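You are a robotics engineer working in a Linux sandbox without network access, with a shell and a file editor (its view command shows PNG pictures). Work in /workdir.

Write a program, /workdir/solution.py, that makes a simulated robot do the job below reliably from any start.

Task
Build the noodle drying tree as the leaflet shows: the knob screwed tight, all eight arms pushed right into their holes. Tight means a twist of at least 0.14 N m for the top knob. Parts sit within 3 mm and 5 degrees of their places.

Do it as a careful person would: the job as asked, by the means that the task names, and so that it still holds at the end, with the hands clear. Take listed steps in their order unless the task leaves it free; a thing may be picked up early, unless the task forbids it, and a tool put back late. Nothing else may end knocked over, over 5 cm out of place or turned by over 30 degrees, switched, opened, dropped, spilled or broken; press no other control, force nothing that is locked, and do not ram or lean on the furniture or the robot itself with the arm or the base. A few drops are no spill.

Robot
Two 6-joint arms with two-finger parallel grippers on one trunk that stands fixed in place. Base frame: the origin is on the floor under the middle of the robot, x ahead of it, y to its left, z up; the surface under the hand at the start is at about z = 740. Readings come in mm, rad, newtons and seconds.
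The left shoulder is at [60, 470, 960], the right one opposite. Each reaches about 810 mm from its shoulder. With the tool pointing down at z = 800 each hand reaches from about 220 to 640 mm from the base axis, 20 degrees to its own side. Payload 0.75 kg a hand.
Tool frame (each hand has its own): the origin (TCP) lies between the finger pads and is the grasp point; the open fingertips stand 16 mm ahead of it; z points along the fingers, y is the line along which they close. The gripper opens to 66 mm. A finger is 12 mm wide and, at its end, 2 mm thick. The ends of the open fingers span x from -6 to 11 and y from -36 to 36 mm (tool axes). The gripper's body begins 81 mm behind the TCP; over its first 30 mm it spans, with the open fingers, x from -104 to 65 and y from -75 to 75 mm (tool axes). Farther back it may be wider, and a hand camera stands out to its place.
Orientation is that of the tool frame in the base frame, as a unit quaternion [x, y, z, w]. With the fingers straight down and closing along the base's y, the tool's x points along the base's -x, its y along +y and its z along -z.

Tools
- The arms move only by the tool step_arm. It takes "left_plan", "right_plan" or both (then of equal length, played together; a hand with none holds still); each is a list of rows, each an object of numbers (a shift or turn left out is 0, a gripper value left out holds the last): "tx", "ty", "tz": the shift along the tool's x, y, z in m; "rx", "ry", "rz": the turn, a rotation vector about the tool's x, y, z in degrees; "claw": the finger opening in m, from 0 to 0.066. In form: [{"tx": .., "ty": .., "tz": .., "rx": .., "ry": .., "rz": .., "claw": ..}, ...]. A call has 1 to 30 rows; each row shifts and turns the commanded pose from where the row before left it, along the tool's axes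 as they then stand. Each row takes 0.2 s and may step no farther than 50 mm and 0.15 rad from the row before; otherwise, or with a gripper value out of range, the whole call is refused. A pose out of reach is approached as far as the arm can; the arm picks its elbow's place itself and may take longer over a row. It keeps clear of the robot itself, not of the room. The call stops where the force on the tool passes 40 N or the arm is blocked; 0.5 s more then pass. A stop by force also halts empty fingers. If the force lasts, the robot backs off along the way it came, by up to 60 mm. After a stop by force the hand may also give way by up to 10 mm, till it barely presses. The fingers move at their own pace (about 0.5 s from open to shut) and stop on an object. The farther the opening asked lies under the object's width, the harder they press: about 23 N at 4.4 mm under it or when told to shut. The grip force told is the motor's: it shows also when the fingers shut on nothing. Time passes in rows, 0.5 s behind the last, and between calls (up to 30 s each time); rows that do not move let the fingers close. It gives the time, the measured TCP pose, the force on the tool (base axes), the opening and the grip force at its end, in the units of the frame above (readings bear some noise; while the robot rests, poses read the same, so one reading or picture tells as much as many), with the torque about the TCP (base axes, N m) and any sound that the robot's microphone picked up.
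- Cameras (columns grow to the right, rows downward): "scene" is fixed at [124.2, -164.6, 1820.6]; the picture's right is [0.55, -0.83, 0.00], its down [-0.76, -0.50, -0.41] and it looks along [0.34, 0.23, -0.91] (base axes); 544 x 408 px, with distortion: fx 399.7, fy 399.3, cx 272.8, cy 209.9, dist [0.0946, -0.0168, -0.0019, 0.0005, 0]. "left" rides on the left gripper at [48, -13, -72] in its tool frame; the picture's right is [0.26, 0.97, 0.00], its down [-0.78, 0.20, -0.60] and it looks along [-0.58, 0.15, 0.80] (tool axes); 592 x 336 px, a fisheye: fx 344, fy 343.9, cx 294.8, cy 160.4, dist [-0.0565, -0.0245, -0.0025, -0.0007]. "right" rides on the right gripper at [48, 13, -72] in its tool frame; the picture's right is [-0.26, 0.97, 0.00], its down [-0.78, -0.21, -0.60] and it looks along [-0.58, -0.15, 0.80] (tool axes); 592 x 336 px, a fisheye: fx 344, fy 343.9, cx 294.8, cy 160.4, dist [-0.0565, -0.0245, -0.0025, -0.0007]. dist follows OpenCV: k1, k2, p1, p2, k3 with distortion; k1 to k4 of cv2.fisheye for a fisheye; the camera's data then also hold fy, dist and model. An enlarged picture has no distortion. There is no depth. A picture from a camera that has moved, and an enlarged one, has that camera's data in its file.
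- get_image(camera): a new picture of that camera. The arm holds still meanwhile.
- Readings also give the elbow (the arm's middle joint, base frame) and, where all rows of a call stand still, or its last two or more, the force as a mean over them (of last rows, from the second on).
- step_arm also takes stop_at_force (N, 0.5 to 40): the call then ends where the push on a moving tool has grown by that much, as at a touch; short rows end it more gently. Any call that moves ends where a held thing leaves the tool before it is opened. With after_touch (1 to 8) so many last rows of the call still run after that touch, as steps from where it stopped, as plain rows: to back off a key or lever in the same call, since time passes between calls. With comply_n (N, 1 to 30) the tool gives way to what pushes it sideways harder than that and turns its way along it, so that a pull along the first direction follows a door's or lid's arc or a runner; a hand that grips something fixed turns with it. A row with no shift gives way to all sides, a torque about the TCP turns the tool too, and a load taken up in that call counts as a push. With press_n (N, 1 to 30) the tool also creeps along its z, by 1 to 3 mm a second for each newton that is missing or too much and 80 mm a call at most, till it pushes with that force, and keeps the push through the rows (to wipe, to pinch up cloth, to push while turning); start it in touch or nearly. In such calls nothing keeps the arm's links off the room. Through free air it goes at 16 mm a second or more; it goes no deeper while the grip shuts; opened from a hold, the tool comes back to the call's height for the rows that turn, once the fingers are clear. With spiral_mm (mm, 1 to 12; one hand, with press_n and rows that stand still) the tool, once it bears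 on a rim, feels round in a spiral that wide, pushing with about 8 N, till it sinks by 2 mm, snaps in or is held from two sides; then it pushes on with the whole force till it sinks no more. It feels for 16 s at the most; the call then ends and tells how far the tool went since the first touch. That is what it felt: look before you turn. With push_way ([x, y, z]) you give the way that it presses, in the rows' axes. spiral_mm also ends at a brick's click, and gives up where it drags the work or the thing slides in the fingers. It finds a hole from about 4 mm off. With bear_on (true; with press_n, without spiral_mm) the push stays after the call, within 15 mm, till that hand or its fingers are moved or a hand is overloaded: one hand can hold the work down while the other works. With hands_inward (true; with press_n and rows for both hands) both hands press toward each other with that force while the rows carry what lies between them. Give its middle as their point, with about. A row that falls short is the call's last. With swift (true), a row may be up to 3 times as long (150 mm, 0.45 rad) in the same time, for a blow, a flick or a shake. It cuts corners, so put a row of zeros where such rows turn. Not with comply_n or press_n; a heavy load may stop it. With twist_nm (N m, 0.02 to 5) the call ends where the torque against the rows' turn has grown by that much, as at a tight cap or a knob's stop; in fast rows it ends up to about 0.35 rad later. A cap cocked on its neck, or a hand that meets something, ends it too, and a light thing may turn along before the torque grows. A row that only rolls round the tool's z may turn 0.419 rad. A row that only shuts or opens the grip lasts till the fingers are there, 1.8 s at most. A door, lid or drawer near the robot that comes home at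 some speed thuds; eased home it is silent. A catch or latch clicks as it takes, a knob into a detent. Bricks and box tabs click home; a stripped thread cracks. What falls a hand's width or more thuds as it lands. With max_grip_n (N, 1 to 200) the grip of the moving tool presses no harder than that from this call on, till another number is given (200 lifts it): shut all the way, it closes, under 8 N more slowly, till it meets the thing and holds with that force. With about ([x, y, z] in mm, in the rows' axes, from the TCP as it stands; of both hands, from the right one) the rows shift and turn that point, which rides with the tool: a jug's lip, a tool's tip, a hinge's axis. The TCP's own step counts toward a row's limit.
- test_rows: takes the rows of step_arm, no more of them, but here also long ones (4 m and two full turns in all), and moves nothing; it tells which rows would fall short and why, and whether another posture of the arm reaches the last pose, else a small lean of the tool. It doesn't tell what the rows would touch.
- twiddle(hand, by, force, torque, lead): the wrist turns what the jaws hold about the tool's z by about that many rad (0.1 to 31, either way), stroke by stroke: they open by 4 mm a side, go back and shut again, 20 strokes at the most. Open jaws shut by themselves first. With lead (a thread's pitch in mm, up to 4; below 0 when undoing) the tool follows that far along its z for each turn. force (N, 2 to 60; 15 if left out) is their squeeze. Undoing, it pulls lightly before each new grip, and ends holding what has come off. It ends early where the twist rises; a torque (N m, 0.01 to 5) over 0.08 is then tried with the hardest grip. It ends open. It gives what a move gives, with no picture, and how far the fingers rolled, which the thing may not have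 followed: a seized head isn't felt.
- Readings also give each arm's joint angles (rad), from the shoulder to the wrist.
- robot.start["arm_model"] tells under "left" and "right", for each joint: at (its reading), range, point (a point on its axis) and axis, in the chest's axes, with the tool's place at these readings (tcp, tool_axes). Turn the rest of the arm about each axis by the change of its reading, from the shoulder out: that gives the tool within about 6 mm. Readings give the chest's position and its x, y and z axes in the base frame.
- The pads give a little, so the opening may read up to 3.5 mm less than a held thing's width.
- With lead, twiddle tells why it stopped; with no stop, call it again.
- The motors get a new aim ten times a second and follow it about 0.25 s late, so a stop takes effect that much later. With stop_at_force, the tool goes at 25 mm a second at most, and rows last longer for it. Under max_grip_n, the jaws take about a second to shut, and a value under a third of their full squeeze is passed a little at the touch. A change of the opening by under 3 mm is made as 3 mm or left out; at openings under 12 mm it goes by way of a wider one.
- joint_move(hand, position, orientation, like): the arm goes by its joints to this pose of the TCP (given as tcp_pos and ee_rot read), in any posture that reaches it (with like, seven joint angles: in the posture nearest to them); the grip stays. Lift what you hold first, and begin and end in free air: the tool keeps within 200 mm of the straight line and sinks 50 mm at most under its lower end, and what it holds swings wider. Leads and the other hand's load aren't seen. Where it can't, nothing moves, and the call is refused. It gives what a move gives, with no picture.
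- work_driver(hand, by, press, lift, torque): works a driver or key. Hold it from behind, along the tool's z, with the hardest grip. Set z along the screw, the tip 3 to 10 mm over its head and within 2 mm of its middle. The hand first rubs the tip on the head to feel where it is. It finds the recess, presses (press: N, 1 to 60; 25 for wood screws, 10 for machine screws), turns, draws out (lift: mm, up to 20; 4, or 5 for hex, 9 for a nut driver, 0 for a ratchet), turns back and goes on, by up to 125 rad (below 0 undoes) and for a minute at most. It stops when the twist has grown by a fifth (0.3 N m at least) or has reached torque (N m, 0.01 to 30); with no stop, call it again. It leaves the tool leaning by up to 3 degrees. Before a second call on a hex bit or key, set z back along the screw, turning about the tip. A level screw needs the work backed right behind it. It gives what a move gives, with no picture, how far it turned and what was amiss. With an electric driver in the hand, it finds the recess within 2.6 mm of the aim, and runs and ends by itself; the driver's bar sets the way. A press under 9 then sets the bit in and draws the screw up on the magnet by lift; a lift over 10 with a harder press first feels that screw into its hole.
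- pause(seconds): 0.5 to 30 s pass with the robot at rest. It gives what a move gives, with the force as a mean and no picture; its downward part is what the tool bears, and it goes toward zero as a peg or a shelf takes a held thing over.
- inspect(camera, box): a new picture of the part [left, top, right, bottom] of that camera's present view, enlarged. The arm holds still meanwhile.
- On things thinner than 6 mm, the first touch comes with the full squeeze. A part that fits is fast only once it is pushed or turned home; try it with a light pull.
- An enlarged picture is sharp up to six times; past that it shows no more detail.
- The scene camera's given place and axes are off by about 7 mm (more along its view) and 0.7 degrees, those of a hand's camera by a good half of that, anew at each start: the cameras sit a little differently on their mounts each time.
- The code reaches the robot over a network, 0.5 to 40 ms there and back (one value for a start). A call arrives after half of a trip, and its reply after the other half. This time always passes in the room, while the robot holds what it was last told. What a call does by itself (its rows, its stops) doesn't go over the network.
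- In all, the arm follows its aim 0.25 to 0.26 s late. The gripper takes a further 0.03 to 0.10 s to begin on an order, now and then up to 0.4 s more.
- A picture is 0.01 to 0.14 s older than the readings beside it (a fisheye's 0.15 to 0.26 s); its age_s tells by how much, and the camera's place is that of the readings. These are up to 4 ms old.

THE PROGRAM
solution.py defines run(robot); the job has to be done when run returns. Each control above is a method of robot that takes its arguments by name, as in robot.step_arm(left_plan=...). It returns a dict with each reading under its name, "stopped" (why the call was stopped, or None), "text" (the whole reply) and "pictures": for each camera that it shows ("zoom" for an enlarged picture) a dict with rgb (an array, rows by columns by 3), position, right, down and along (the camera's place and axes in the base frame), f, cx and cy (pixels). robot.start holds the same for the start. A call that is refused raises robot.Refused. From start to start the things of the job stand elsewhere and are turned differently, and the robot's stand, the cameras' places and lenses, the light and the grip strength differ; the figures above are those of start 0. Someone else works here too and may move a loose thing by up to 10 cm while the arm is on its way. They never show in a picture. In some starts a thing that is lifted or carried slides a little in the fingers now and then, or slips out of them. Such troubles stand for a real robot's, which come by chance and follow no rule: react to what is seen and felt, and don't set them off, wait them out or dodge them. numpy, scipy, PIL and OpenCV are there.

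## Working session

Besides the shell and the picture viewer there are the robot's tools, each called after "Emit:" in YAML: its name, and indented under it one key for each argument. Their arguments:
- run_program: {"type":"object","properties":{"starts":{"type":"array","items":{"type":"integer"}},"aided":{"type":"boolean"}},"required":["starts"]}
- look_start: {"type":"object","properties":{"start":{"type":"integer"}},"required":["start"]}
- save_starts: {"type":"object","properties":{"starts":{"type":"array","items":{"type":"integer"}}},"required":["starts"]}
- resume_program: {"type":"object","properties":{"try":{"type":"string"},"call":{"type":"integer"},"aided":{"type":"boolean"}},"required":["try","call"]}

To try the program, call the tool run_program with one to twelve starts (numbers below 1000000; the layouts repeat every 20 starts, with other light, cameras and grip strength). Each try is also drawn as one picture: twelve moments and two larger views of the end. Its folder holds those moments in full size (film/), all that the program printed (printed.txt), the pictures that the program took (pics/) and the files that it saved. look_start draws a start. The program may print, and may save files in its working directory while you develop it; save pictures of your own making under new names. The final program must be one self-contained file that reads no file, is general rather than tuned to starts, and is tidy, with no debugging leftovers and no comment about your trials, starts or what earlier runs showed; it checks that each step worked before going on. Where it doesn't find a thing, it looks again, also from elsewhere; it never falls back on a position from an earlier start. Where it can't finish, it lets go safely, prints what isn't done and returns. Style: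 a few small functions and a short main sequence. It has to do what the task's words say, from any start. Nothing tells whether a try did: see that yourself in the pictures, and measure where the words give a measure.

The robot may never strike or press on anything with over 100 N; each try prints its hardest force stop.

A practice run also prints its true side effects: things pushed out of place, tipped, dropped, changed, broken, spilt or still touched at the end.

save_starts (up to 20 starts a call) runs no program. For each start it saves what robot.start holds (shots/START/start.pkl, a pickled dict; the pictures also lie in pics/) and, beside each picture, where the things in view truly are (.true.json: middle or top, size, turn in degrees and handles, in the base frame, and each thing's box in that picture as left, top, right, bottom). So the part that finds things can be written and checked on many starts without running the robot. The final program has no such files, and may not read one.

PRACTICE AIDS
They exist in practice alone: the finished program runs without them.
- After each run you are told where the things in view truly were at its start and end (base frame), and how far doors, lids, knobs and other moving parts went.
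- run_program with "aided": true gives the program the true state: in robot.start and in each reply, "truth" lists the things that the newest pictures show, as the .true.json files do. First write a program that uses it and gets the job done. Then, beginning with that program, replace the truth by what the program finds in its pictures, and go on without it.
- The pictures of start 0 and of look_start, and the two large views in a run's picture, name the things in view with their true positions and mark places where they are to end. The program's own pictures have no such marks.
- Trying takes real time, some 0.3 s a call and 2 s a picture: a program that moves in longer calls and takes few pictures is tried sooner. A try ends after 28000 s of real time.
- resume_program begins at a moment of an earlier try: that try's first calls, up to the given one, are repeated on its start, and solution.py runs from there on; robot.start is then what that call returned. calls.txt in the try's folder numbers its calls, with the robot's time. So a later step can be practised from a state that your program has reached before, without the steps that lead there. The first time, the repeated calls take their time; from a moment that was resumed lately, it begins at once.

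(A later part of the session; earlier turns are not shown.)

```bash
cd /workdir; cat src/30_vision.py src/40_arm.py
```

```text
# ---------------------------------------------------------------- pictures

RED, GREEN, BLUE = range(3)
LAB_WEIGHTS = np.float32([1, 1.5, 1.5])
# Bevels and glare shift whole edges, so an outline is placed no better than this, however many points it has.
EDGE_BIAS = 0.1
# The share of an outline that has to find an edge, where a thing is expected.
SEEN = 0.25


class Lens:
    def __init__(self, picture):
        self.size = np.array(picture['rgb'].shape[1::-1])
        self.f = np.array([picture['f'], picture.get('fy', picture['f'])])
        self.c = np.array([picture['cx'], picture['cy']])
        self.model, self.dist = picture.get('model'), picture.get('dist')
        axes = np.column_stack([picture['right'], picture['down'], picture['along']])
        self.told = pose(picture['position'], Rotation.from_matrix(axes).as_matrix())

    def pixels(self, points):
        """Where points given in the camera's frame show."""
        x = points[..., :2] / np.maximum(points[..., 2:], 1e-3)
        r2, k = np.sum(x * x, -1, keepdims=True) + 1e-12, self.dist
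        if self.model == 'fisheye':
            t = np.minimum(np.arctan(np.sqrt(r2)), 1.25)
            x = x * t * np.polyval([k[3], k[2], k[1], k[0], 1], t * t) / np.sqrt(r2)
        return x * self.f + self.c

    def shows(self, pixels, margin=3):
        return np.all((pixels > margin) & (pixels < self.size - 1 - margin), -1)

    def window(self, points):
        """The box to enlarge for a look at points given in the camera's frame."""
        pixels = self.pixels(points)
        low, high = pixels.min(0), pixels.max(0)
        half = max((high - low).max() / 2, self.size[0] / 12)
        middle = np.clip((low + high) / 2, 12, self.size - 12)
        return [int(v) for v in np.r_[np.maximum(middle - half, 0), np.minimum(middle + half, self.size)]]


class View(Lens):
    """A picture; T is the best guess of its camera's pose, screens are the robot's parts in it."""

    def __init__(self, picture, T=None, screens=()):
        super().__init__(picture)
        self.picture, self.screens = picture, list(screens)
        self.T = self.told if T is None else T

    @cached_property
    def lab(self):
        lab = cv2.cvtColor(self.picture['rgb'].astype(np.float32) / 255, cv2.COLOR_RGB2Lab)
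        return cv2.GaussianBlur(lab * LAB_WEIGHTS, (0, 0), 0.8)

    def shrunk(self, factor, hidden=()):
        """A coarser copy, with the shapes at the hidden poses (base frame) as further screens."""
        size = np.round(self.size / (factor if factor > 1.2 else 1)).astype(int)
        f, c = self.f * size / self.size, (self.c + 0.5) * size / self.size - 0.5
        rgb = cv2.resize(self.picture['rgb'], size, interpolation=cv2.INTER_AREA)
        return View(dict(self.picture, rgb=rgb, f=f[0], fy=f[1], cx=c[0], cy=c[1]), self.T,
                    self.screens + [(shape, inv(self.T) @ T) for shape, T in hidden])

    def pixels_of(self, points):
        return self.pixels(apply(inv(self.T), points))

    @cached_property
    def clear(self):
        """1 where no screen blocks the view, else 0."""
        clear = np.pad(np.ones(self.size[::-1] - 4, np.float32), 2)
        for shape, M in self.screens:
            for solid in shape.solids:
                points = apply(M, solid.skin)
                pixels = self.pixels(points[points[:, 2] > 15])
                if len(pixels):
                    cv2.fillConvexPoly(clear, cv2.convexHull(np.int32(pixels)), 0)
        return clear

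    def outline(self, shape, M, others=(), step=4.0):
        """The visible edge points of a shape at M (camera frame), their pixels and normals."""
        eye = inv(M)[:3, 3]
        points, ways = shape.outline(eye, step * max(norm(eye), 70) / self.f[0])
        seen = apply(M, points)
        keep = (seen[:, 2] > 15) & self.shows(self.pixels(seen))
        for other, N in [(shape, M), *others, *(self.screens if shape.solids else ())]:
            if other.solids and keep.any():
                N = inv(N)
                for solid in other.solids:
                    keep[keep] = ~solid.hides(N[:3, 3], apply(N, seen[keep]))
        pixels = self.pixels(seen[keep])
        along = unit(self.pixels(seen[keep] + 0.1 * ways[keep] @ M[:3, :3].T) - pixels + 1e-9)
        return points[keep], pixels, along[:, ::-1] * [1, -1]

    def edges_near(self, pixels, normals, reach):
        """The four strongest edges across each outline point: their offsets and how sure they are."""
        steps = np.arange(-np.ceil(reach) - 2, np.ceil(reach) + 3)
        line = pixels[:, None] + normals[:, None] * steps[:, None]
        along = normals[:, None, ::-1] * [1, -1]
        profile = sum(cv2.remap(self.lab, np.float32(line + side * along), None, cv2.INTER_LINEAR,
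                                borderMode=cv2.BORDER_REPLICATE) for side in (-1.5, 0, 1.5)) / 3
        slope = norm(profile[:, 2:] - profile[:, :-2]) / 2
        a, b, c = slope[:, :-2], slope[:, 1:-1], slope[:, 2:]
        peaks = np.where((b >= a) & (b > c), b, 0)
        offsets = steps[2:-2] + np.clip(0.5 * (a - c) / np.minimum(a - 2 * b + c, -1e-6), -0.5, 0.5)
        best = np.argsort(-peaks, 1)[:, :4]
        peaks = np.take_along_axis(peaks, best, 1)
        sure = peaks ** 2 / (peaks ** 2 + 1.2 ** 2) * np.sqrt(peaks / (peaks[:, :1] + 1e-6))
        return np.take_along_axis(offsets, best, 1), sure


class Plan:
    """Views laid flat on the level z and averaged: the colours, and the edges by their direction."""

    def __init__(self, views, low, high, z, grain, hidden=()):
        x, y = np.meshgrid(np.arange(low[0], high[0], grain), np.arange(low[1], high[1], grain))
        self.grain, self.points = grain, np.stack([x, y, z + 0 * x], -1)
        self.colours, self.edges, self.cover = 0, 0, 0
        for view in views:
            view = view.shrunk(grain * view.f[0] / norm(self.points.mean((0, 1)) - view.T[:3, 3]), hidden)
            seen = apply(inv(view.T), self.points)
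            pixels = np.float32(view.pixels(seen))
            lab = cv2.remap(view.lab, pixels, None, cv2.INTER_LINEAR)
            clear = cv2.erode(cv2.remap(view.clear, pixels, None, cv2.INTER_NEAREST), None) * (seen[..., 2] > 0.5 * norm(seen))
            weight = np.float32(clear * (view.T[2, 3] - z) ** 2 / norm(seen) ** 3 * 400)
            gx, gy = (cv2.Sobel(lab, cv2.CV_32F, *d) / 8 for d in ((1, 0), (0, 1)))
            xx, xy, yy = ((a * b).sum(2) for a, b in ((gx, gx), (gx, gy), (gy, gy)))
            sure, angle = weight * (xx + yy) / (xx + yy + 6), 0.5 * np.arctan2(2 * xy, xx - yy)
            self.edges += np.array([sure * np.cos(angle - np.float32(k * np.pi / 12)) ** 12 for k in range(12)])
            self.colours += lab * weight[..., None]
            self.cover += weight
        self.colours /= self.cover[..., None] + 1e-6
        self.edges = np.array([cv2.GaussianBlur(edges / (self.cover + 0.1), (0, 0), 0.8) for edges in self.edges])

    def tint(self, more, less):
        """How much more there is of one colour channel than of another."""
        rgb = cv2.cvtColor(self.colours / LAB_WEIGHTS, cv2.COLOR_Lab2RGB) + 0.02
        return np.log(rgb[..., more] / rgb[..., less]).clip(max=1)

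    def rises(self, values):
        """For 24 directions: how surely the values rise that way."""
        gx, gy = (cv2.Sobel(values, cv2.CV_32F, *d) / 8 for d in ((1, 0), (0, 1)))
        scale = cv2.erode(np.float32(self.cover > 0.05), None) / np.sqrt(gx ** 2 + gy ** 2 + 0.03 ** 2)
        return np.array([scale * (gx * np.cos(a) + gy * np.sin(a)) for a in np.arange(24) * np.pi / 12])

    def scores(self, edges, points, ways):
        """For each place, how well the edges bear out an outline that is set down there."""
        steps = np.round(points[:, :2] / self.grain).astype(int)
        kinds = np.round(bearing(ways.T) / np.pi * 12 + 6).astype(int) % len(edges)
        rim, (rows, columns) = np.abs(steps).max(), self.cover.shape
        edges = np.pad(edges, [(0, 0), (rim, rim), (rim, rim)])
        return sum(edges[k, v:v + rows, u:u + columns] for k, (u, v) in zip(kinds, steps + rim)) / len(points)


def fit(pairs, model, spread, reaches, x=None):
    """Fit parameters x, each known beforehand to its spread, so that outlines lie on edges.

    pairs holds (view, shape), and model(x) gives each shape's pose in its view's frame.
    Returns x and, for each pair, the share of its outline that found an edge and the outline's length.
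    """
    spread = np.asarray(spread, float)
    x = np.zeros(len(spread)) if x is None else np.array(x, float)
    found, count = np.zeros(len(pairs)), np.zeros(len(pairs))
    for reach in reaches:
        poses, seen = model(x), []
        for i, (view, shape) in enumerate(pairs):
            others = [(s, N) for k, ((v, s), N) in enumerate(zip(pairs, poses)) if v is view and k != i and shape.solids]
            points, pixels, normals = view.outline(shape, poses[i], others)
            if len(points):
                seen.append((i, points, pixels, normals, *view.edges_near(pixels, normals, reach)))
        if not seen:
            break
        offsets, sure = (np.vstack([s[k] for s in seen]) for k in (4, 5))
        slopes = []
        for step in np.diag(spread) * 1e-4:
            moved = model(x + step) if step.max() > 1e-9 else poses
            slopes.append(np.concatenate([
                np.zeros(len(points)) if np.array_equal(moved[i], poses[i])
                else np.sum((pairs[i][0].pixels(apply(moved[i], points)) - pixels) * normals, 1) * 1e4
                for i, points, pixels, normals, _, _ in seen]))
        J, start = np.transpose(slopes), x
        owner = np.concatenate([np.full(len(s[1]), s[0]) for s in seen])
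        count = np.bincount(owner, minlength=len(pairs))
        bias = (count * [(EDGE_BIAS * view.f[0] / max(norm(M[:3, 3]), 70)) ** 2 for (view, _), M in zip(pairs, poses)])[owner, None]
        for width in reach * np.array([0.6, 0.5, 0.4, 0.35, 0.3, 0.3]):
            miss = offsets - (J @ ((x - start) / spread))[:, None]
            likely = sure * np.exp(-0.5 * (miss / width) ** 2)
            weight = likely / (likely.sum(1, keepdims=True) + 0.15) / (2 * width ** 2 + bias)
            x = x + spread * np.linalg.solve((J.T * weight.sum(1)) @ J + np.eye(len(x)),
                                             J.T @ (weight * miss).sum(1) - x / spread)
        found = np.bincount(owner, likely.max(1), len(pairs)) / np.maximum(count, 1)
    return x, found, count


# ---------------------------------------------------------------- the arms

UPPER_ARM, FOREARM, HAND, ELBOW_BEND = 305.8, 300.0, 199.7, 0.1963
TOOL_AXES = turn([0, np.pi / 2, 0])
# How far a joint's command has to lead it against friction, for a falling and a rising angle.
LEAD = np.array([[-0.12, -1.8, -0.78, -0.1, -0.3, -0.15], [0.16, -0.2, -0.1, 0.15, 0.2, 0.15]]) * DEG
JITTER = np.array([0.05, 0.17, 0.12, 0.08, 0.08, 0.1]) * DEG
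LEAST_MOVE = np.array([0.04, 0.04, 0.05, 0.15, 0.1, 0.2]) * DEG
ROW_KEYS = 'tx', 'ty', 'tz', 'rx', 'ry', 'rz'
OPEN = 66.0


def strain(q):
    """How awkward a posture is: near full stretch, near a straight wrist, or twisted."""
    return 0.15 / max(q[2] - 0.2, 0.01) + 0.15 / max(abs(q[4]) - 0.12, 0.01) + 0.15 * (q[3] ** 2 + 0.5 * q[5] ** 2)


class Arm:
    """One arm. Calibration sets the offsets of its joints, its shoulder's mount and its camera's."""

    def __init__(self, robot, side, readings):
        self.robot, self.side, self.readings = robot, side, readings
        self.sign = 1 if side == 'left' else -1
        self.mirror = np.array([self.sign, 1, 1, self.sign, 1, self.sign])
        model = readings['arm_model'][side]
        self.used = [j for j, (low, high) in enumerate(model['range']) if high > low]
        self.limits = np.array(model['range'])[self.used].T
        self.shoulder = np.round(np.add(readings['chest position'], model['point'][1]))
        self.rest = np.array([-0.7 * self.sign, -0.5, 2.2, 0.0, 1.2, 0.0])
        self.offset, self.mount = np.zeros(6), pose(self.shoulder)
        self.picture = readings['pictures'][side]
        self.camera = self.told_camera = inv(self.told) @ Lens(self.picture).told
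        self.forget_aim()

    def forget_aim(self):
        """After a stop, the robot goes on from where the arm stands."""
        self.extra_lead = np.zeros((2, 6))
        self.command = self.aim(self.q)

    def aim(self, q, ways=0):
        """The command that takes each joint to q as it falls (-1) or rises (1), or that holds it there (0)."""
        lead = LEAD * [1, 0.72 + np.sin(q[1] + ELBOW_BEND), 1, 1, 1, 1] + self.extra_lead
        return q - self.offset + lead.mean(0) + ways * (lead[1] - lead[0]) / 2

    def reading(self, name):
        return np.array(self.readings[f'{self.side}_{name}'])

    def angles(self, told):
        """The motors' angles, refined by a told tool pose. The right arm's are mirrored."""
        read = self.reading('joint angles')[self.used] * self.mirror
        fine = min(self.postures(self.mount @ pose(-self.shoulder) @ told), key=lambda q: norm(q - read), default=read)
        return fine if norm(fine - read) < 0.1 else read

    @property
    def told(self):
        return pose(self.reading('tcp_pos'), Rotation.from_quat(self.reading('ee_rot')).as_matrix())

    @property
    def q(self):
        return self.angles(self.told) + self.offset

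    @property
    def T(self):
        return self.forward(self.q)

    @property
    def gap(self):
        return float(self.reading('finger_gap'))

    def forearm(self, q):
        """The forearm's pose at the wrist, x along it."""
        waist, upper = yawed(-q[0]), q[1] + ELBOW_BEND
        axes = waist @ turn([0, q[1] + q[2] - np.pi / 2, 0])
        return self.mount @ pose(UPPER_ARM * waist @ [np.sin(upper), 0, np.cos(upper)] + FOREARM * axes[:, 0], axes)

    def forward(self, q):
        wrist = turn([-q[3], 0, 0]) @ turn([0, q[4], 0]) @ turn([-q[5], 0, 0])
        return self.forearm(q) @ pose(HAND * wrist[:, 0], wrist @ TOOL_AXES)

    def postures(self, T):
        """The two postures that put the tool at T, or none."""
        w = (T[:3, 3] - HAND * T[:3, 2] - self.mount[:3, 3]) @ self.mount[:3, :3]
        span = norm(w)
        if not 120 < span < UPPER_ARM + FOREARM - 3:
            return []
        at_shoulder = np.arccos((UPPER_ARM ** 2 + span ** 2 - FOREARM ** 2) / (2 * UPPER_ARM * span))
        at_elbow = np.arccos((UPPER_ARM ** 2 + FOREARM ** 2 - span ** 2) / (2 * UPPER_ARM * FOREARM))
        q = [-bearing(w), np.arccos(w[2] / span) - at_shoulder - ELBOW_BEND, np.pi - at_elbow + ELBOW_BEND]
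        M = self.forearm(q)[:3, :3].T @ T[:3, :3] @ TOOL_AXES.T
        return [np.array(q + [-np.arctan2(s * M[1, 0], -s * M[2, 0]), s * np.arccos(np.clip(M[0, 0], -1, 1)),
                              -np.arctan2(s * M[0, 1], s * M[0, 2])]) for s in (1, -1)]

    def solve(self, T, near=None):
        """The posture for T within the joints' ranges: the easiest one, or that nearest to near."""
        low, high = self.limits + self.offset + [[0.06], [-0.06]]
        return min((q for q in self.postures(T) if np.all((q > low) & (q < high))),
                   key=lambda q: strain(q) if near is None else norm(q - near), default=None)

    def viewing(self, point, azimuth, dip, distance, roll):
        """The posture in which the camera looks at a point, in that azimuth and that steeply down."""
        along = yawed(azimuth) @ [np.cos(dip), 0, -np.sin(dip)]
        R = turn(roll * along) @ pointing(azimuth, np.pi / 2 - dip) @ aligning(self.camera[:3, 2], UP)
        return self.solve(pose(point - distance * along - R @ self.camera[:3, 3], R))

    def straight(self, q, T, step):
        """The postures on a straight line from posture q to the tool pose T, or None."""
        start, path = self.forward(q), [q]
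        gap = gap_to(start, T)
        count = int(max(norm(gap[:3]), 300 * norm(gap[3:])) / step) + 1
        for k in range(1, count + 1):
            path.append(self.solve(nudged(start, gap * k / count), path[-1]))
            if path[-1] is None or abs(path[-1][4]) < 0.1 or np.abs(path[-1] - path[-2]).max() > 0.25 + step / 60:
                return None
        return path[1:]

    def body(self, q, gap):
        """The arm's shapes and their poses."""
        T = self.forward(q)
        fingers = [(FINGERS[side], T @ pose([0, side * gap / 2, 0])) for side in (1, -1)]
        return fingers + [(PALM[self.side], T), (FOREARM_SHAPE, self.forearm(q))]

    def call(self, name, **options):
        try:
            reply = getattr(self.robot, name)(**options)
        except self.robot.Refused as refusal:
            self.forget_aim()
            raise Trouble(f'the {self.side} arm refused: {refusal}')
        self.readings.update(reply)
        return reply

    def rows_to(self, command):
        before, self.command = self.command, command
        for count in itertools.count(1):
            poses = [self.forward(before + (command - before) * k / count) for k in range(count + 1)]
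            steps = [inv(A) @ B for A, B in zip(poses, poses[1:])]
            steps = np.array([np.r_[D[:3, 3] / 1000, turn_of(D[:3, :3]) / DEG] for D in steps])
            if norm(steps[:, :3]).max() < 0.049 and norm(steps[:, 3:]).max() < 8.4:
                return [dict(zip(ROW_KEYS, map(float, step))) for step in steps]

    def play(self, rows, **options):
        for k in range(0, len(rows), 30):
            reply = self.call('step_arm', **{f'{self.side}_plan': rows[k:k + 30]}, **options)
            if reply['stopped'] or 'out of reach' in reply['text']:
                self.forget_aim()
                raise Trouble(f"the {self.side} arm fell short: {reply['stopped'] or 'out of reach'}")

    def swing(self, q):
        """Go by the joints. This gets past a straight wrist, and ends the drift that relative rows build up."""
        self.extra_lead, like = np.zeros((2, 6)), np.zeros(7)
        self.command = self.aim(q)
        T, like[self.used] = pose(self.shoulder) @ inv(self.mount) @ self.forward(self.command), self.command * self.mirror
        reply = self.call('joint_move', hand=self.side, position=T[:3, 3].tolist(), like=like.tolist(),
                          orientation=Rotation.from_matrix(T[:3, :3]).as_quat().tolist())
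        if reply['stopped']:
            self.forget_aim()
            raise Trouble(f"the {self.side} arm fell short: {reply['stopped']}")

    def follow(self, path, learn=0.0):
        """Run through postures, leading each joint by its friction. In free air, learn that lead from the miss."""
        rows, start = [], self.q
        moving = np.abs(np.array(path) - start).max(0) > LEAST_MOVE
        for before, q in zip([start, *path], path):
            ways = moving * np.sign(q - before)
            for p in [q] if rows else [before, q]:
                rows += self.rows_to(self.aim(p, ways))
        self.play(rows + [{}] * 2)
        self.extra_lead += learn * np.array([ways < 0, ways > 0]) * np.clip(path[-1] - self.q, -0.01, 0.01)

    def glide(self, T, step=12.0, learn=0.0):
        path = self.straight(self.q, T, step)
        if path is None:
            raise Trouble(f'out of reach for the {self.side} arm')
        self.follow(path, learn)

    def settle(self, T, tries=6, tip=np.eye(4), along=1.0):
        """Bring the tool to T by short moves. The miss counts at the tip, a pose in the tool's frame; along weighs its z.

        A stiff joint jumps as it starts, so it is held wherever the others can make up for it.
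        """
        def miss(q):
            return gap_to(np.eye(4), inv(T @ tip) @ self.forward(q) @ tip) * [1, 1, along, 50, 50, 50]

        for k in range(tries):
            q, options = self.q, []
            J = np.transpose([miss(q + 1e-4 * step) - miss(q) for step in np.eye(6)]) / 1e-4
            for free in itertools.product([1], (0, 1), (0, 1), [1], [1], [1]):
                change = -np.linalg.solve((J * free).T @ (J * free) + 100 * np.eye(6), (J * free).T @ miss(q))
                options.append((np.hypot(norm(miss(q + change)), np.linalg.norm(J * free * JITTER)), change))
            expected, change = min(options, key=lambda option: option[0])
            if norm(miss(q)) < expected + 0.1 * k:
                break
            self.follow([q + change * share for share in (0.5, 1)], 0.5)

    def relax(self):
        """Aim between the leads, where friction holds the arm still."""
        self.play(self.rows_to(self.aim(self.q)))

    def roll(self, to, step=0.4, **options):
        """Turn the last joint alone. Returns why it was stopped, if it was."""
        count = int(abs(to - self.command[5]) / step) + 1
        rows = [{'rz': float((self.command[5] - to) / count / DEG)}] * count
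        stopped = self.call('step_arm', **{f'{self.side}_plan': rows}, **options)['stopped']
        self.command = np.r_[self.command[:5], to]
        if stopped:
            self.forget_aim()
        return stopped

    def set_gap(self, gap):
        self.play([{'claw': float(np.clip(gap, 0, OPEN)) / 1000}, {}])
```

```bash
cd /workdir; cat src/50_workshop.py src/55_search.py
```

```text
# ---------------------------------------------------------------- the workshop

TUCKED = -0.35, 1.5
HOLDING = np.array([0.0, -0.2, 1.85, 0.0, 1.3, 0.0])
# Shifts of the tool: up, toward the shoulder, back along the fingers and to the side.
WAYS_OUT = np.array([(70, 0, 0, 0), (0, 0, 70, 0), (150, 40, 0, 0), (60, 0, 120, 0), (230, 100, 0, 0), (100, 180, 0, 0),
                     (50, 20, 0, 120), (50, 20, 0, -120), (200, 150, 0, 130), (200, 150, 0, -130)])


def spread(mm, degrees):
    """Spreads for a pose; each may be one number or three, in base axes."""
    return np.r_[np.broadcast_to(mm, 3), np.broadcast_to(degrees, 3) * DEG] + 1e-6


class Room:
    """What one arm and its load have to keep clear of as things stand now, or with the other arm in the posture beside."""

    def __init__(self, shop, arm, without=(), beside=None):
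        self.arm, partner = arm, shop.partner(arm)
        self.floor = min([TABLE] + [t.corners[:, 2].min() for t in without])
        self.load = [(t.shape, inv(arm.T) @ t.T) for t in shop.things if t.rides_on(arm)]
        standing = [(t.shape, t.T) for t in shop.things if not t.rides_on(arm) and t not in without] + shop.keep_out
        self.large = [(shape, inv(T)) for shape, T in standing if shape.solids[0].radius > 100]
        self.points = np.vstack([apply(T, shape.skin) for shape, T in standing] + [np.zeros((1, 3))])
        body = partner.body(partner.q, partner.gap) if beside is None else partner.body(beside, 0)
        self.partner = np.vstack([apply(T, shape.skin) for shape, T in body])

    def make_way(self, shift):
        """Leave the other arm room to make that shift."""
        self.partner = np.r_[self.partner, self.partner + shift]

    def clearance(self, q, gap, loaded=False):
        least, tool = 100.0, self.arm.forward(q)
        for shape, T in self.arm.body(q, gap) + [(shape, tool @ grip) for shape, grip in self.load if loaded]:
            corners, back = apply(T, shape.corners), inv(T)
            least = min(least, corners[:, 2].min() - self.floor, shape.distance(apply(back, self.points)),
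                        shape.distance(apply(back, self.partner)) - 10,
                        *(large.distance(apply(N, corners)) for large, N in self.large))
        return least

    def ways_out(self, q):
        """Postures to pass on leaving q: raised, drawn in, backed off, to the side, or with the arm tucked up."""
        T = self.arm.forward(q)
        inward = unit((self.arm.shoulder - T[:3, 3]) * [1, 1, 0])
        ways = np.array([UP, inward, -T[:3, 2], np.cross(UP, inward)])
        found = [self.arm.solve(pose(shift @ ways) @ T, q) for shift in WAYS_OUT]
        found = [p for p in found if p is not None]
        return found + [np.r_[q[0] + swing, TUCKED, q[3:]] for swing in (0, -0.4, 0.4)]

    def route(self, goal, gap, margin=25):
        """Postures between which the arm can swing to the goal, by the shortest free way; or None."""
        arm = self.arm
        nodes = [goal, arm.q, *self.ways_out(goal), *self.ways_out(arm.q)]
        room = cache(lambda k: self.clearance(nodes[k], gap, True))

        def is_free(a, b):
            steps = between(arm, nodes[a], nodes[b], 20)
            return (b == 1 or room(b) > 0.8 * margin) and all(
                self.clearance(steps[k], gap, True) > min(margin, room(a) - 2 + 3 * k, room(b) - 2 + 3 * (len(steps) - 1 - k))
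                for k in sorted(range(len(steps)), key=lambda k: k % 5))

        ways, left = [(0, 0, [0])], set(range(len(nodes)))
        while ways:
            _, length, way = heapq.heappop(ways)
            if way[-1] in left and (len(way) == 1 or is_free(*way[-2:])):
                if way[-1] == 1:
                    return [nodes[k] for k in way[::-1]]
                left.remove(way[-1])
                for k in left:
                    further = length + 0.3 + norm(nodes[k] - nodes[way[-1]])
                    heapq.heappush(ways, (further + norm(nodes[k] - nodes[1]), further, way + [k]))
        return None


def between(arm, a, b, step):
    """Postures from a to b, about step apart at the tool."""
    ways = [gap_to(arm.forward(a + (b - a) * s), arm.forward(a + (b - a) * (s + 0.25))) for s in (0, 0.25, 0.5, 0.75)]
    length = max(sum(max(norm(way[:3]), 250 * norm(way[3:])) for way in ways), 150 * np.abs(b - a).max())
    count = int(np.ceil(length / step - 0.01))
    return [a + (b - a) * (k + 1) / count for k in range(count)]


def hidden_share(screens, eye, points):
    return np.any([solid.hides(apply(inv(T), eye), apply(inv(T), points)) for shape, T in screens for solid in shape.solids], 0).mean()


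def placed(view):
    """A hand's view, placed by its arm's calibration."""
    q = view.angles + view.arm.offset
    view.T = view.arm.forward(q) @ view.arm.camera
    view.screens = [(shape, inv(view.T) @ T) for shape, T in view.arm.body(q, view.gap)[:2] + view.beside]
    return view


class Workshop:
    """The two arms and what is known of the things on the table."""

    def __init__(self, robot):
        self.robot, readings = robot, dict(robot.start)
        self.left, self.right = Arm(robot, 'left', readings), Arm(robot, 'right', readings)
        self.things, self.keep_out, self.table_edge = [], [], 0.0
        self.last_seen, self.ruled_out = [], {}

    def partner(self, arm):
        return self.right if arm is self.left else self.left

    def nearest_first(self, point):
        return sorted((self.left, self.right), key=lambda arm: norm(arm.shoulder - point))

    def all(self, kind):
        return [thing for thing in self.things if thing.kind == kind]

    def __getitem__(self, kind):
        return self.all(kind)[0]

    def loose(self):
        return [thing for thing in self.things if thing.carrier is None]

    def load(self, arm):
        return next((thing for thing in self.things if thing.carrier is arm), None)

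    def lose(self, part):
        self.things.remove(part)
        self.last_seen = [part.at]

    def room_at(self, points, things, overhang=0):
        """How far points on the table are from its near edge, from the zones to keep out of and from these things."""
        shapes = [(thing.shape, thing.T) for thing in things] + self.keep_out
        sides = [ConvexHull(apply(T, shape.corners)[:, :2]).equations for shape, T in shapes]
        return np.min([points[..., 0] + overhang - self.table_edge] + [(points[..., :2] @ s[:, :2].T + s[:, 2]).max(-1) for s in sides], 0)

    def park(self, arm):
        """Put an arm out of the way; one that holds a part stays over the table."""
        rest = HOLDING if self.load(arm) else arm.rest
        if np.abs(arm.q - rest).max() > 0.2:
            self.travel(arm, rest)

    def travel(self, arm, goal):
        """Swing the arm to a posture by a free way."""
        room = Room(self, arm)
        route = room.route(goal, arm.gap) or room.route(goal, arm.gap, 12) or room.route(goal, arm.gap, 3)
        if route is None:
            raise Trouble(f'no free way for the {arm.side} arm')
        arm.swing(arm.q)
        steps = [q for a, b in zip(route, route[1:]) for q in between(arm, a, b, 6)]
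        for straight_wrist, stretch in itertools.groupby(steps, key=lambda q: abs(q[4]) < 0.16):
            stretch = list(stretch)
            if straight_wrist:
                arm.swing(stretch[-1])
            else:
                eased = 0.5 - 0.5 * np.cos(np.linspace(0, np.pi, len(stretch) // 4 + 3)[1:])
                arm.follow([stretch[k] for k in np.round(eased * (len(stretch) - 1)).astype(int)])

    def look(self, arm, points=None):
        """A view from the arm's camera, enlarged around the points if there are any."""
        arm.call('pause', seconds=0.5)
        if points is None:
            picture = self.robot.get_image(camera=arm.side)['pictures'][arm.side]
        else:
            window = Lens(arm.picture).window(apply(inv(arm.T @ arm.camera), points))
            picture = self.robot.inspect(camera=arm.side, box=window)['pictures']['zoom']
        view = View(picture)
        view.arm, view.points, view.angles, view.gap = arm, points, arm.angles(view.told @ inv(arm.told_camera)), arm.gap
        view.poses = {thing: thing.T @ inv(thing.place) for thing in self.things}
        partner = self.partner(arm)
        view.beside = partner.body(partner.q, partner.gap)
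        return placed(view)

    def refine(self, views, loose, shaky=(), reach=6.0):
        """Fit the poses of the loose things {thing: spread}, carriers first, and of the shaky views' cameras.

        Returns, for each thing, the share of its outline that found an edge.
        """
        things, shaky = list(loose), list(shaky)
        poses = [thing.T for thing in things]
        then = [[view.poses[t] @ t.place if isinstance(t.carrier, Arm) else t.T for t in things] for view in views]
        hidden = [(t.shape, t.T) for t in self.things if t not in loose]

        def moved(stood, x):
            shifts = {}
            for thing, T, dx in zip(things, stood, x.reshape(-1, 6)):
                shifts[thing] = shifts.get(thing.carrier, np.eye(4)) @ nudged(T @ thing.pivot, dx) @ inv(T @ thing.pivot)
            return [shifts[thing] @ T for thing, T in zip(things, stood)]

        def model(x):
            sway = dict(zip(shaky, x.reshape(-1, 6)[len(things):]))
            cameras = [inv(nudged(view.T, sway[view]) if view in sway else view.T) for view in views]
            return [camera @ T for camera, stood in zip(cameras, then) for T in moved(stood, x)]

        spreads = np.concatenate([*loose.values()] + [spread(1.5, 0.3)] * len(shaky))
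        x = None
        for grain, reaches in (reach / 10, (10, 7, 5)), (reach / 25, (7, 4)), (reach / 60, (5, 3, 2.5)):
            coarse = [v.shrunk(grain * v.f[0] / max(min(norm(gap_to(v.T, T)[:3]) for T in poses), 80), hidden) for v in views]
            x, found, count = fit([(v, t.shape) for v in coarse for t in things], model, spreads, reaches, x)
        for thing, T in zip(things, moved(poses, x)):
            thing.T = T
        for view, dx in zip(shaky, x.reshape(-1, 6)[len(things):]):
            view.T = nudged(view.T, dx)
        found, count = (a.reshape(len(views), -1).sum(0) for a in (found * count, count))
        return dict(zip(things, found / (count + 10)))

    def watch(self, arm, points, azimuth, dip, distance, subjects=(), unlike=()):
        """Bring the arm's camera to look at some points, as nearly as it can in that azimuth and that steeply down.

        The azimuth counts from the shoulder's bearing, inward. The direction differs from those of the views unlike.
        The other hand is left room to go on with a part that it holds.
        """
        partner, room, options = self.partner(arm), Room(self, arm), []
        point, gap = np.mean(points, 0), arm.gap if self.load(arm) else OPEN
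        if held := self.load(partner):
            room.make_way(-40 * held.axis)
            room.make_way(retreat(partner, held))
        for aside, steeper, farther, roll in itertools.product(range(-75, 76, 15), (0, -10, -22, -35, 12, 25), (0, 50, 110), (0, 30, -30)):
            heading = bearing(point - arm.shoulder) - arm.sign * (azimuth + aside) * DEG
            q = arm.viewing(point, heading, (dip + steeper) * DEG, distance + farther, roll * DEG)
            if q is not None and abs(q[4]) > 0.2 and dip + steeper > -8:
                options.append((0.5 * strain(q) + abs(aside) / 20 + abs(steeper) / 15 + farther / 70 + abs(roll) / 80, q))
        screens = partner.body(partner.q, partner.gap) + [(t.shape, t.T) for t in self.things if t not in subjects]
        spots = [[p for p in around(middle, 14) if all(shape.distance(apply(inv(T), [p])) > 1 for shape, T in screens)]
                 or [middle + 14 * UP] for middle in points]
        postures = [q for _, q in sorted(options, key=lambda option: option[0])]

        @cache
        def flaws(k):
            eye = (arm.forward(postures[k]) @ arm.camera)[:3, 3]
            alike = max([abs(unit(eye - point) @ unit(view.T[:3, 3] - point)) - 0.68 for view in unlike] + [0])
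            hidden = max(hidden_share(screens + arm.body(postures[k], OPEN)[:2], eye, group) for group in spots)
            return int((hidden + 4 * alike) / 0.34)

        free = (q for grade in range(3) for k, q in enumerate(postures) if flaws(k) == grade and room.clearance(q, gap, True) > 20)
        for q in itertools.islice(free, 12):
            if room.route(q, arm.gap, 12):
                self.travel(arm, q)
                return arm.set_gap(gap) if gap - arm.gap > 3 else None
        raise Trouble(f'no place for the {arm.side} camera')


# ---------------------------------------------------------------- looking for things

FLIP = pose(R=turn([np.pi, 0, 0]))
LYING = turn([0, np.pi / 2, 0])
KIT = {'post': 1, 'red hub': 1, 'dark hub': 1, 'long sleeve': 1, 'washer': 1, 'short sleeve': 1, 'knob': 1, 'dowel': 8}
SLABS = 'parts board', 'dowel board', 'base'
REDNESS = {'red hub': (0.55, 2), 'dark hub': (0.1, 0.55), 'knob': (0.15, 0.6), 'washer': (-0.1, 0.5)}


def spot_slab(views, kind, low, high, yaws):
    """The pose of a board or the base, found by its being bluer or redder than the table on all four sides."""
    width, depth, height = np.ptp(SHAPES[kind].solids[0].corners, axis=0)
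    plan = Plan(views, low, high, TABLE + height, 6)
    tint = plan.tint(RED, GREEN) if kind == 'base' else plan.tint(BLUE, RED)
    edges, options = plan.rises(tint.clip(np.median(tint[plan.cover > 0.05]))), []
    sides = [Shape([line]).outline(UP, 6) for line in frame(width, depth, 0).lines]
    for R in map(yawed, yaws):
        scores = np.prod([plan.scores(edges, points @ R.T, ways @ R.T).clip(0) + 0.05 for points, ways in sides], 0)
        options.append((scores.max(), R, plan.points.reshape(-1, 3)[scores.argmax()]))
    _, R, (x, y, _) = max(options, key=lambda option: option[0])
    return pose([x, y, TABLE + half_length(kind)], R)


def ways_to_rest(kind):
    """A part's axes at rest, the height of what it rests on, and the yaws in degrees that differ from above."""
    if kind in ('post', 'dowel'):
        return [(LYING, height, range(0, 180, 3)) for height in (4, 18)]
    return [(np.eye(3), 4, range(0, 90, 15) if 'hub' in kind else [0])] + [(LYING, 4, range(0, 180, 12))] * (kind != 'washer')


def from_above(shape, R):
    eye = 400 * R[2]
    points, ways = shape.outline(eye, 3)
    seen = ~np.any([solid.hides(eye, points) for solid in shape.solids], 0)
    return points[seen] @ R.T, ways[seen] @ R.T


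def guesses(shop, views, kind, centre, radius):
    """Poses at which a part's outline shows all round from above, and its colour too."""
    known = [(t.shape, t.T) for t in shop.things if 'board' not in t.kind]
    for R, height, yaws in ways_to_rest(kind):
        points, ways = from_above(SHAPES[kind], R)
        z, rim = TABLE + height - (SHAPES[kind].corners @ R[2]).min(), radius + norm(points).max()
        plan = Plan(views, centre - rim, centre + rim, z + np.median(points[:, 2]), 2.5, known)
        (least, most), redness = REDNESS.get(kind, (0.0, 0.6)), cv2.blur(plan.tint(RED, GREEN), (5, 5))
        possible = (redness > least) & (redness < most) & (shop.room_at(plan.points, []) > 0)
        for point in shop.ruled_out.get(kind, []):
            possible &= level_span(plan.points, point) > 15
        sides = [np.cos(bearing((points / np.ptp(points, axis=0).clip(1)).T) - k * np.pi / 2) > 0.7 for k in range(4)]
        scores = possible * np.array([np.prod([plan.scores(plan.edges, points[s] @ Y.T, ways[s] @ Y.T) for s in sides], 0)
                                      for Y in map(yawed, np.radians(yaws))])
        for _ in range(3):
            k, row, column = np.unravel_index(scores.argmax(), scores.shape)
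            if scores.max() > 0.1 ** 4:
                yield pose([*plan.points[row, column, :2], z], yawed(yaws[k] * DEG) @ R)
            scores[:, norm(plan.points - plan.points[row, column]) < 25] = 0


def best_views(views, point):
    def merit(view):
        pixel = view.pixels_of(point)
        return (view.shows(pixel, 20) and view.clear[int(pixel[1]), int(pixel[0])]) / norm(point - view.T[:3, 3])
    return [view for view in sorted(views, key=merit, reverse=True)[:6] if merit(view)]


def agreement(shop, views, thing, play, reach=6.0):
    """Fit one thing to the views. Enlarged ones show more than their cameras' places are known to, so these may sway."""
    views = [copy(view) for view in views]
    return shop.refine(views, {thing: play}, [view for view in views if view.model is None and len(views) > 1], reach)[thing]


def likeliest(shop, views, part, poses, play, reach=6.0):
    """Fit a part from the one of these poses that the views bear out best. Returns how well they do."""
    options = []
    for part.T in poses:
        options.append((shop.refine(views, {part: play}, reach=reach)[part], part.T))
    share, part.T = max(options, key=lambda option: option[0])
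    return share


def best_fit(shop, views, kind, poses, least):
    """A part at the one of these poses that the views bear out best, or None."""
    options = [(least, None)]
    for T in poses:
        part, near = Thing(kind, T, sure=False), best_views(views, T[:3, 3])
        if len(near) > 1:
            options.append((agreement(shop, near, part, spread(4, [6, 6, 15])), part))
    return max(options, key=lambda option: option[0])[1]


def spot(shop, views, kind, poses, least):
    """Add the part that is at one of these poses, if any is. The knob's and the post's ends take a second look."""
    part = best_fit(shop, views, kind, poses, least)
    if part and kind == 'knob':
        axes = [np.eye(3), FLIP[:3, :3]] + [yawed(k * np.pi / 5) @ LYING for k in range(10)]
        part = best_fit(shop, views, kind, [pose(part.at, R) for R in axes], 0)
    if part and kind == 'post':
        part = best_fit(shop, views, kind, [backed(part.T, s) @ end for s in range(-48, 49, 8) for end in (np.eye(4), FLIP)], 0)
    if part:
        part.level_out(np.pi if kind == 'knob' else 4 * DEG)
        shop.things.append(part)
    return part


def confirm(shop, views, thing, least=0.33, reach=6.0):
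    """Refine the pose of a thing that lies still, if the views show it there."""
    T = thing.T
    if agreement(shop, views, thing, spread([4, 4, 3 if thing.entered else 0.8], [0.7, 0.7, 5]), reach) < least:
        thing.T = T
        return False
    thing.level_out(np.pi if thing.kind == 'knob' else 4 * DEG)
    return True


def sweep(shop, centre):
    """Views of the table all round a point."""
    arm, views = shop.nearest_first(centre)[0], []
    shop.park(shop.partner(arm))
    for shift in (-130, -130), (100, -130), (200, 0), (100, 130), (-130, 130), (-50, 0):
        with suppress(Trouble):
            shop.watch(arm, [np.r_[centre[:2] + shift, TABLE]], 0, 65, 380, shop.things)
            views.append(shop.look(arm))
    return views


def follow_up(shop, views, slab):
    """Find a board or the base again after it has been moved. Returns whether the views show it."""
    T = slab.T
    slab.T = spot_slab(views, slab.kind, slab.at - 260, slab.at + 260, bearing(T[:3, 0]) + np.arange(-44, 45, 2) * DEG)
    found = confirm(shop, views, slab)
    slab.T = slab.T if found else T
    return found


def take_stock(shop, views, centre):
    """Check the loose things that the views show, then look in them for the parts that are missing.

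    A part that shows neither at its old place nor elsewhere is left to a closer look.
    """
    doubted = []
    for thing in shop.loose():
        near = best_views(views, thing.at)
        if len(near) < 2 or confirm(shop, near, thing):
            continue
        if thing.kind in SLABS:
            follow_up(shop, views, thing)
        else:
            shop.things.remove(thing)
            doubted.append(thing)
    for kind, count in KIT.items():
        for _ in range(count - len(shop.all(kind))):
            spot(shop, views, kind, guesses(shop, views, kind, centre, 270), 0.35)
    for part in doubted:
        if len(shop.all(part.kind)) < KIT[part.kind] and all(norm(part.at - other.at) > 15 for other in shop.things):
            shop.things.append(part)


def locate_base(shop):
    """Look at the base, and search for it if it is not there."""
    base = shop['base']
    arm = min(shop.nearest_first(base.at), key=lambda arm: shop.load(arm) is not None)
    shop.park(shop.partner(arm))
    shop.watch(arm, [base.at], 0, 55, 330, shop.things)
    if not confirm(shop, [shop.look(arm, base.corners)], base, 0.5, 10) and not follow_up(shop, sweep(shop, base.at), base):
        raise Trouble('the base is not seen')


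def locate(shop, part):
    """Look closely at a loose part, from three sides if need be. Returns the part as it lies there, or None."""
    arm, views = shop.nearest_first(part.at)[0], []
    shop.park(shop.partner(arm))
    for azimuth, dip in (0, 60), (45, 45), (-45, 45):
        with suppress(Trouble):
            shop.watch(arm, [part.at], azimuth, dip, 190 + part.shape.solids[0].radius, [part], views)
            views.append(shop.look(arm, np.vstack([part.corners, around(part.at, 55)])))
            if part.sure and confirm(shop, views, part, 0.4):
                return part
    if len(views) < 2 and part.sure:
        raise Trouble(f'no good look at the {part.kind}')
    shop.things.remove(part)
    seen = spot(shop, views, part.kind, [part.T, *guesses(shop, views, part.kind, part.at, 30)], 0.3)
    if seen:
        seen.sure = True
    elif part.sure:
        shop.last_seen = [part.at]
    else:
        shop.ruled_out.setdefault(part.kind, []).append(part.at)
    return seen


def find(shop, kind):
    """A loose part of that kind: one that is known, else one near the last place, else one anywhere on the table."""
    def known():
        parts = sorted((part for part in shop.loose() if part.kind == kind), key=lambda part: (part.attempts // 2, not part.sure, -part.at[1]))
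        return locate(shop, parts[0]) if parts else None

    if part := known():
        return part
    near = shop.table_edge + 150
    for centre in shop.last_seen + [(near, 0), (near, 320), (near, -320), (near + 220, 320), (near + 180, 0)]:
        centre = np.r_[centre[:2], TABLE]
        views = sweep(shop, centre)
        for _ in range(2):
            take_stock(shop, views, centre)
            if part := known():
                return part
    raise Hopeless(f'found no {kind} on the table')
```

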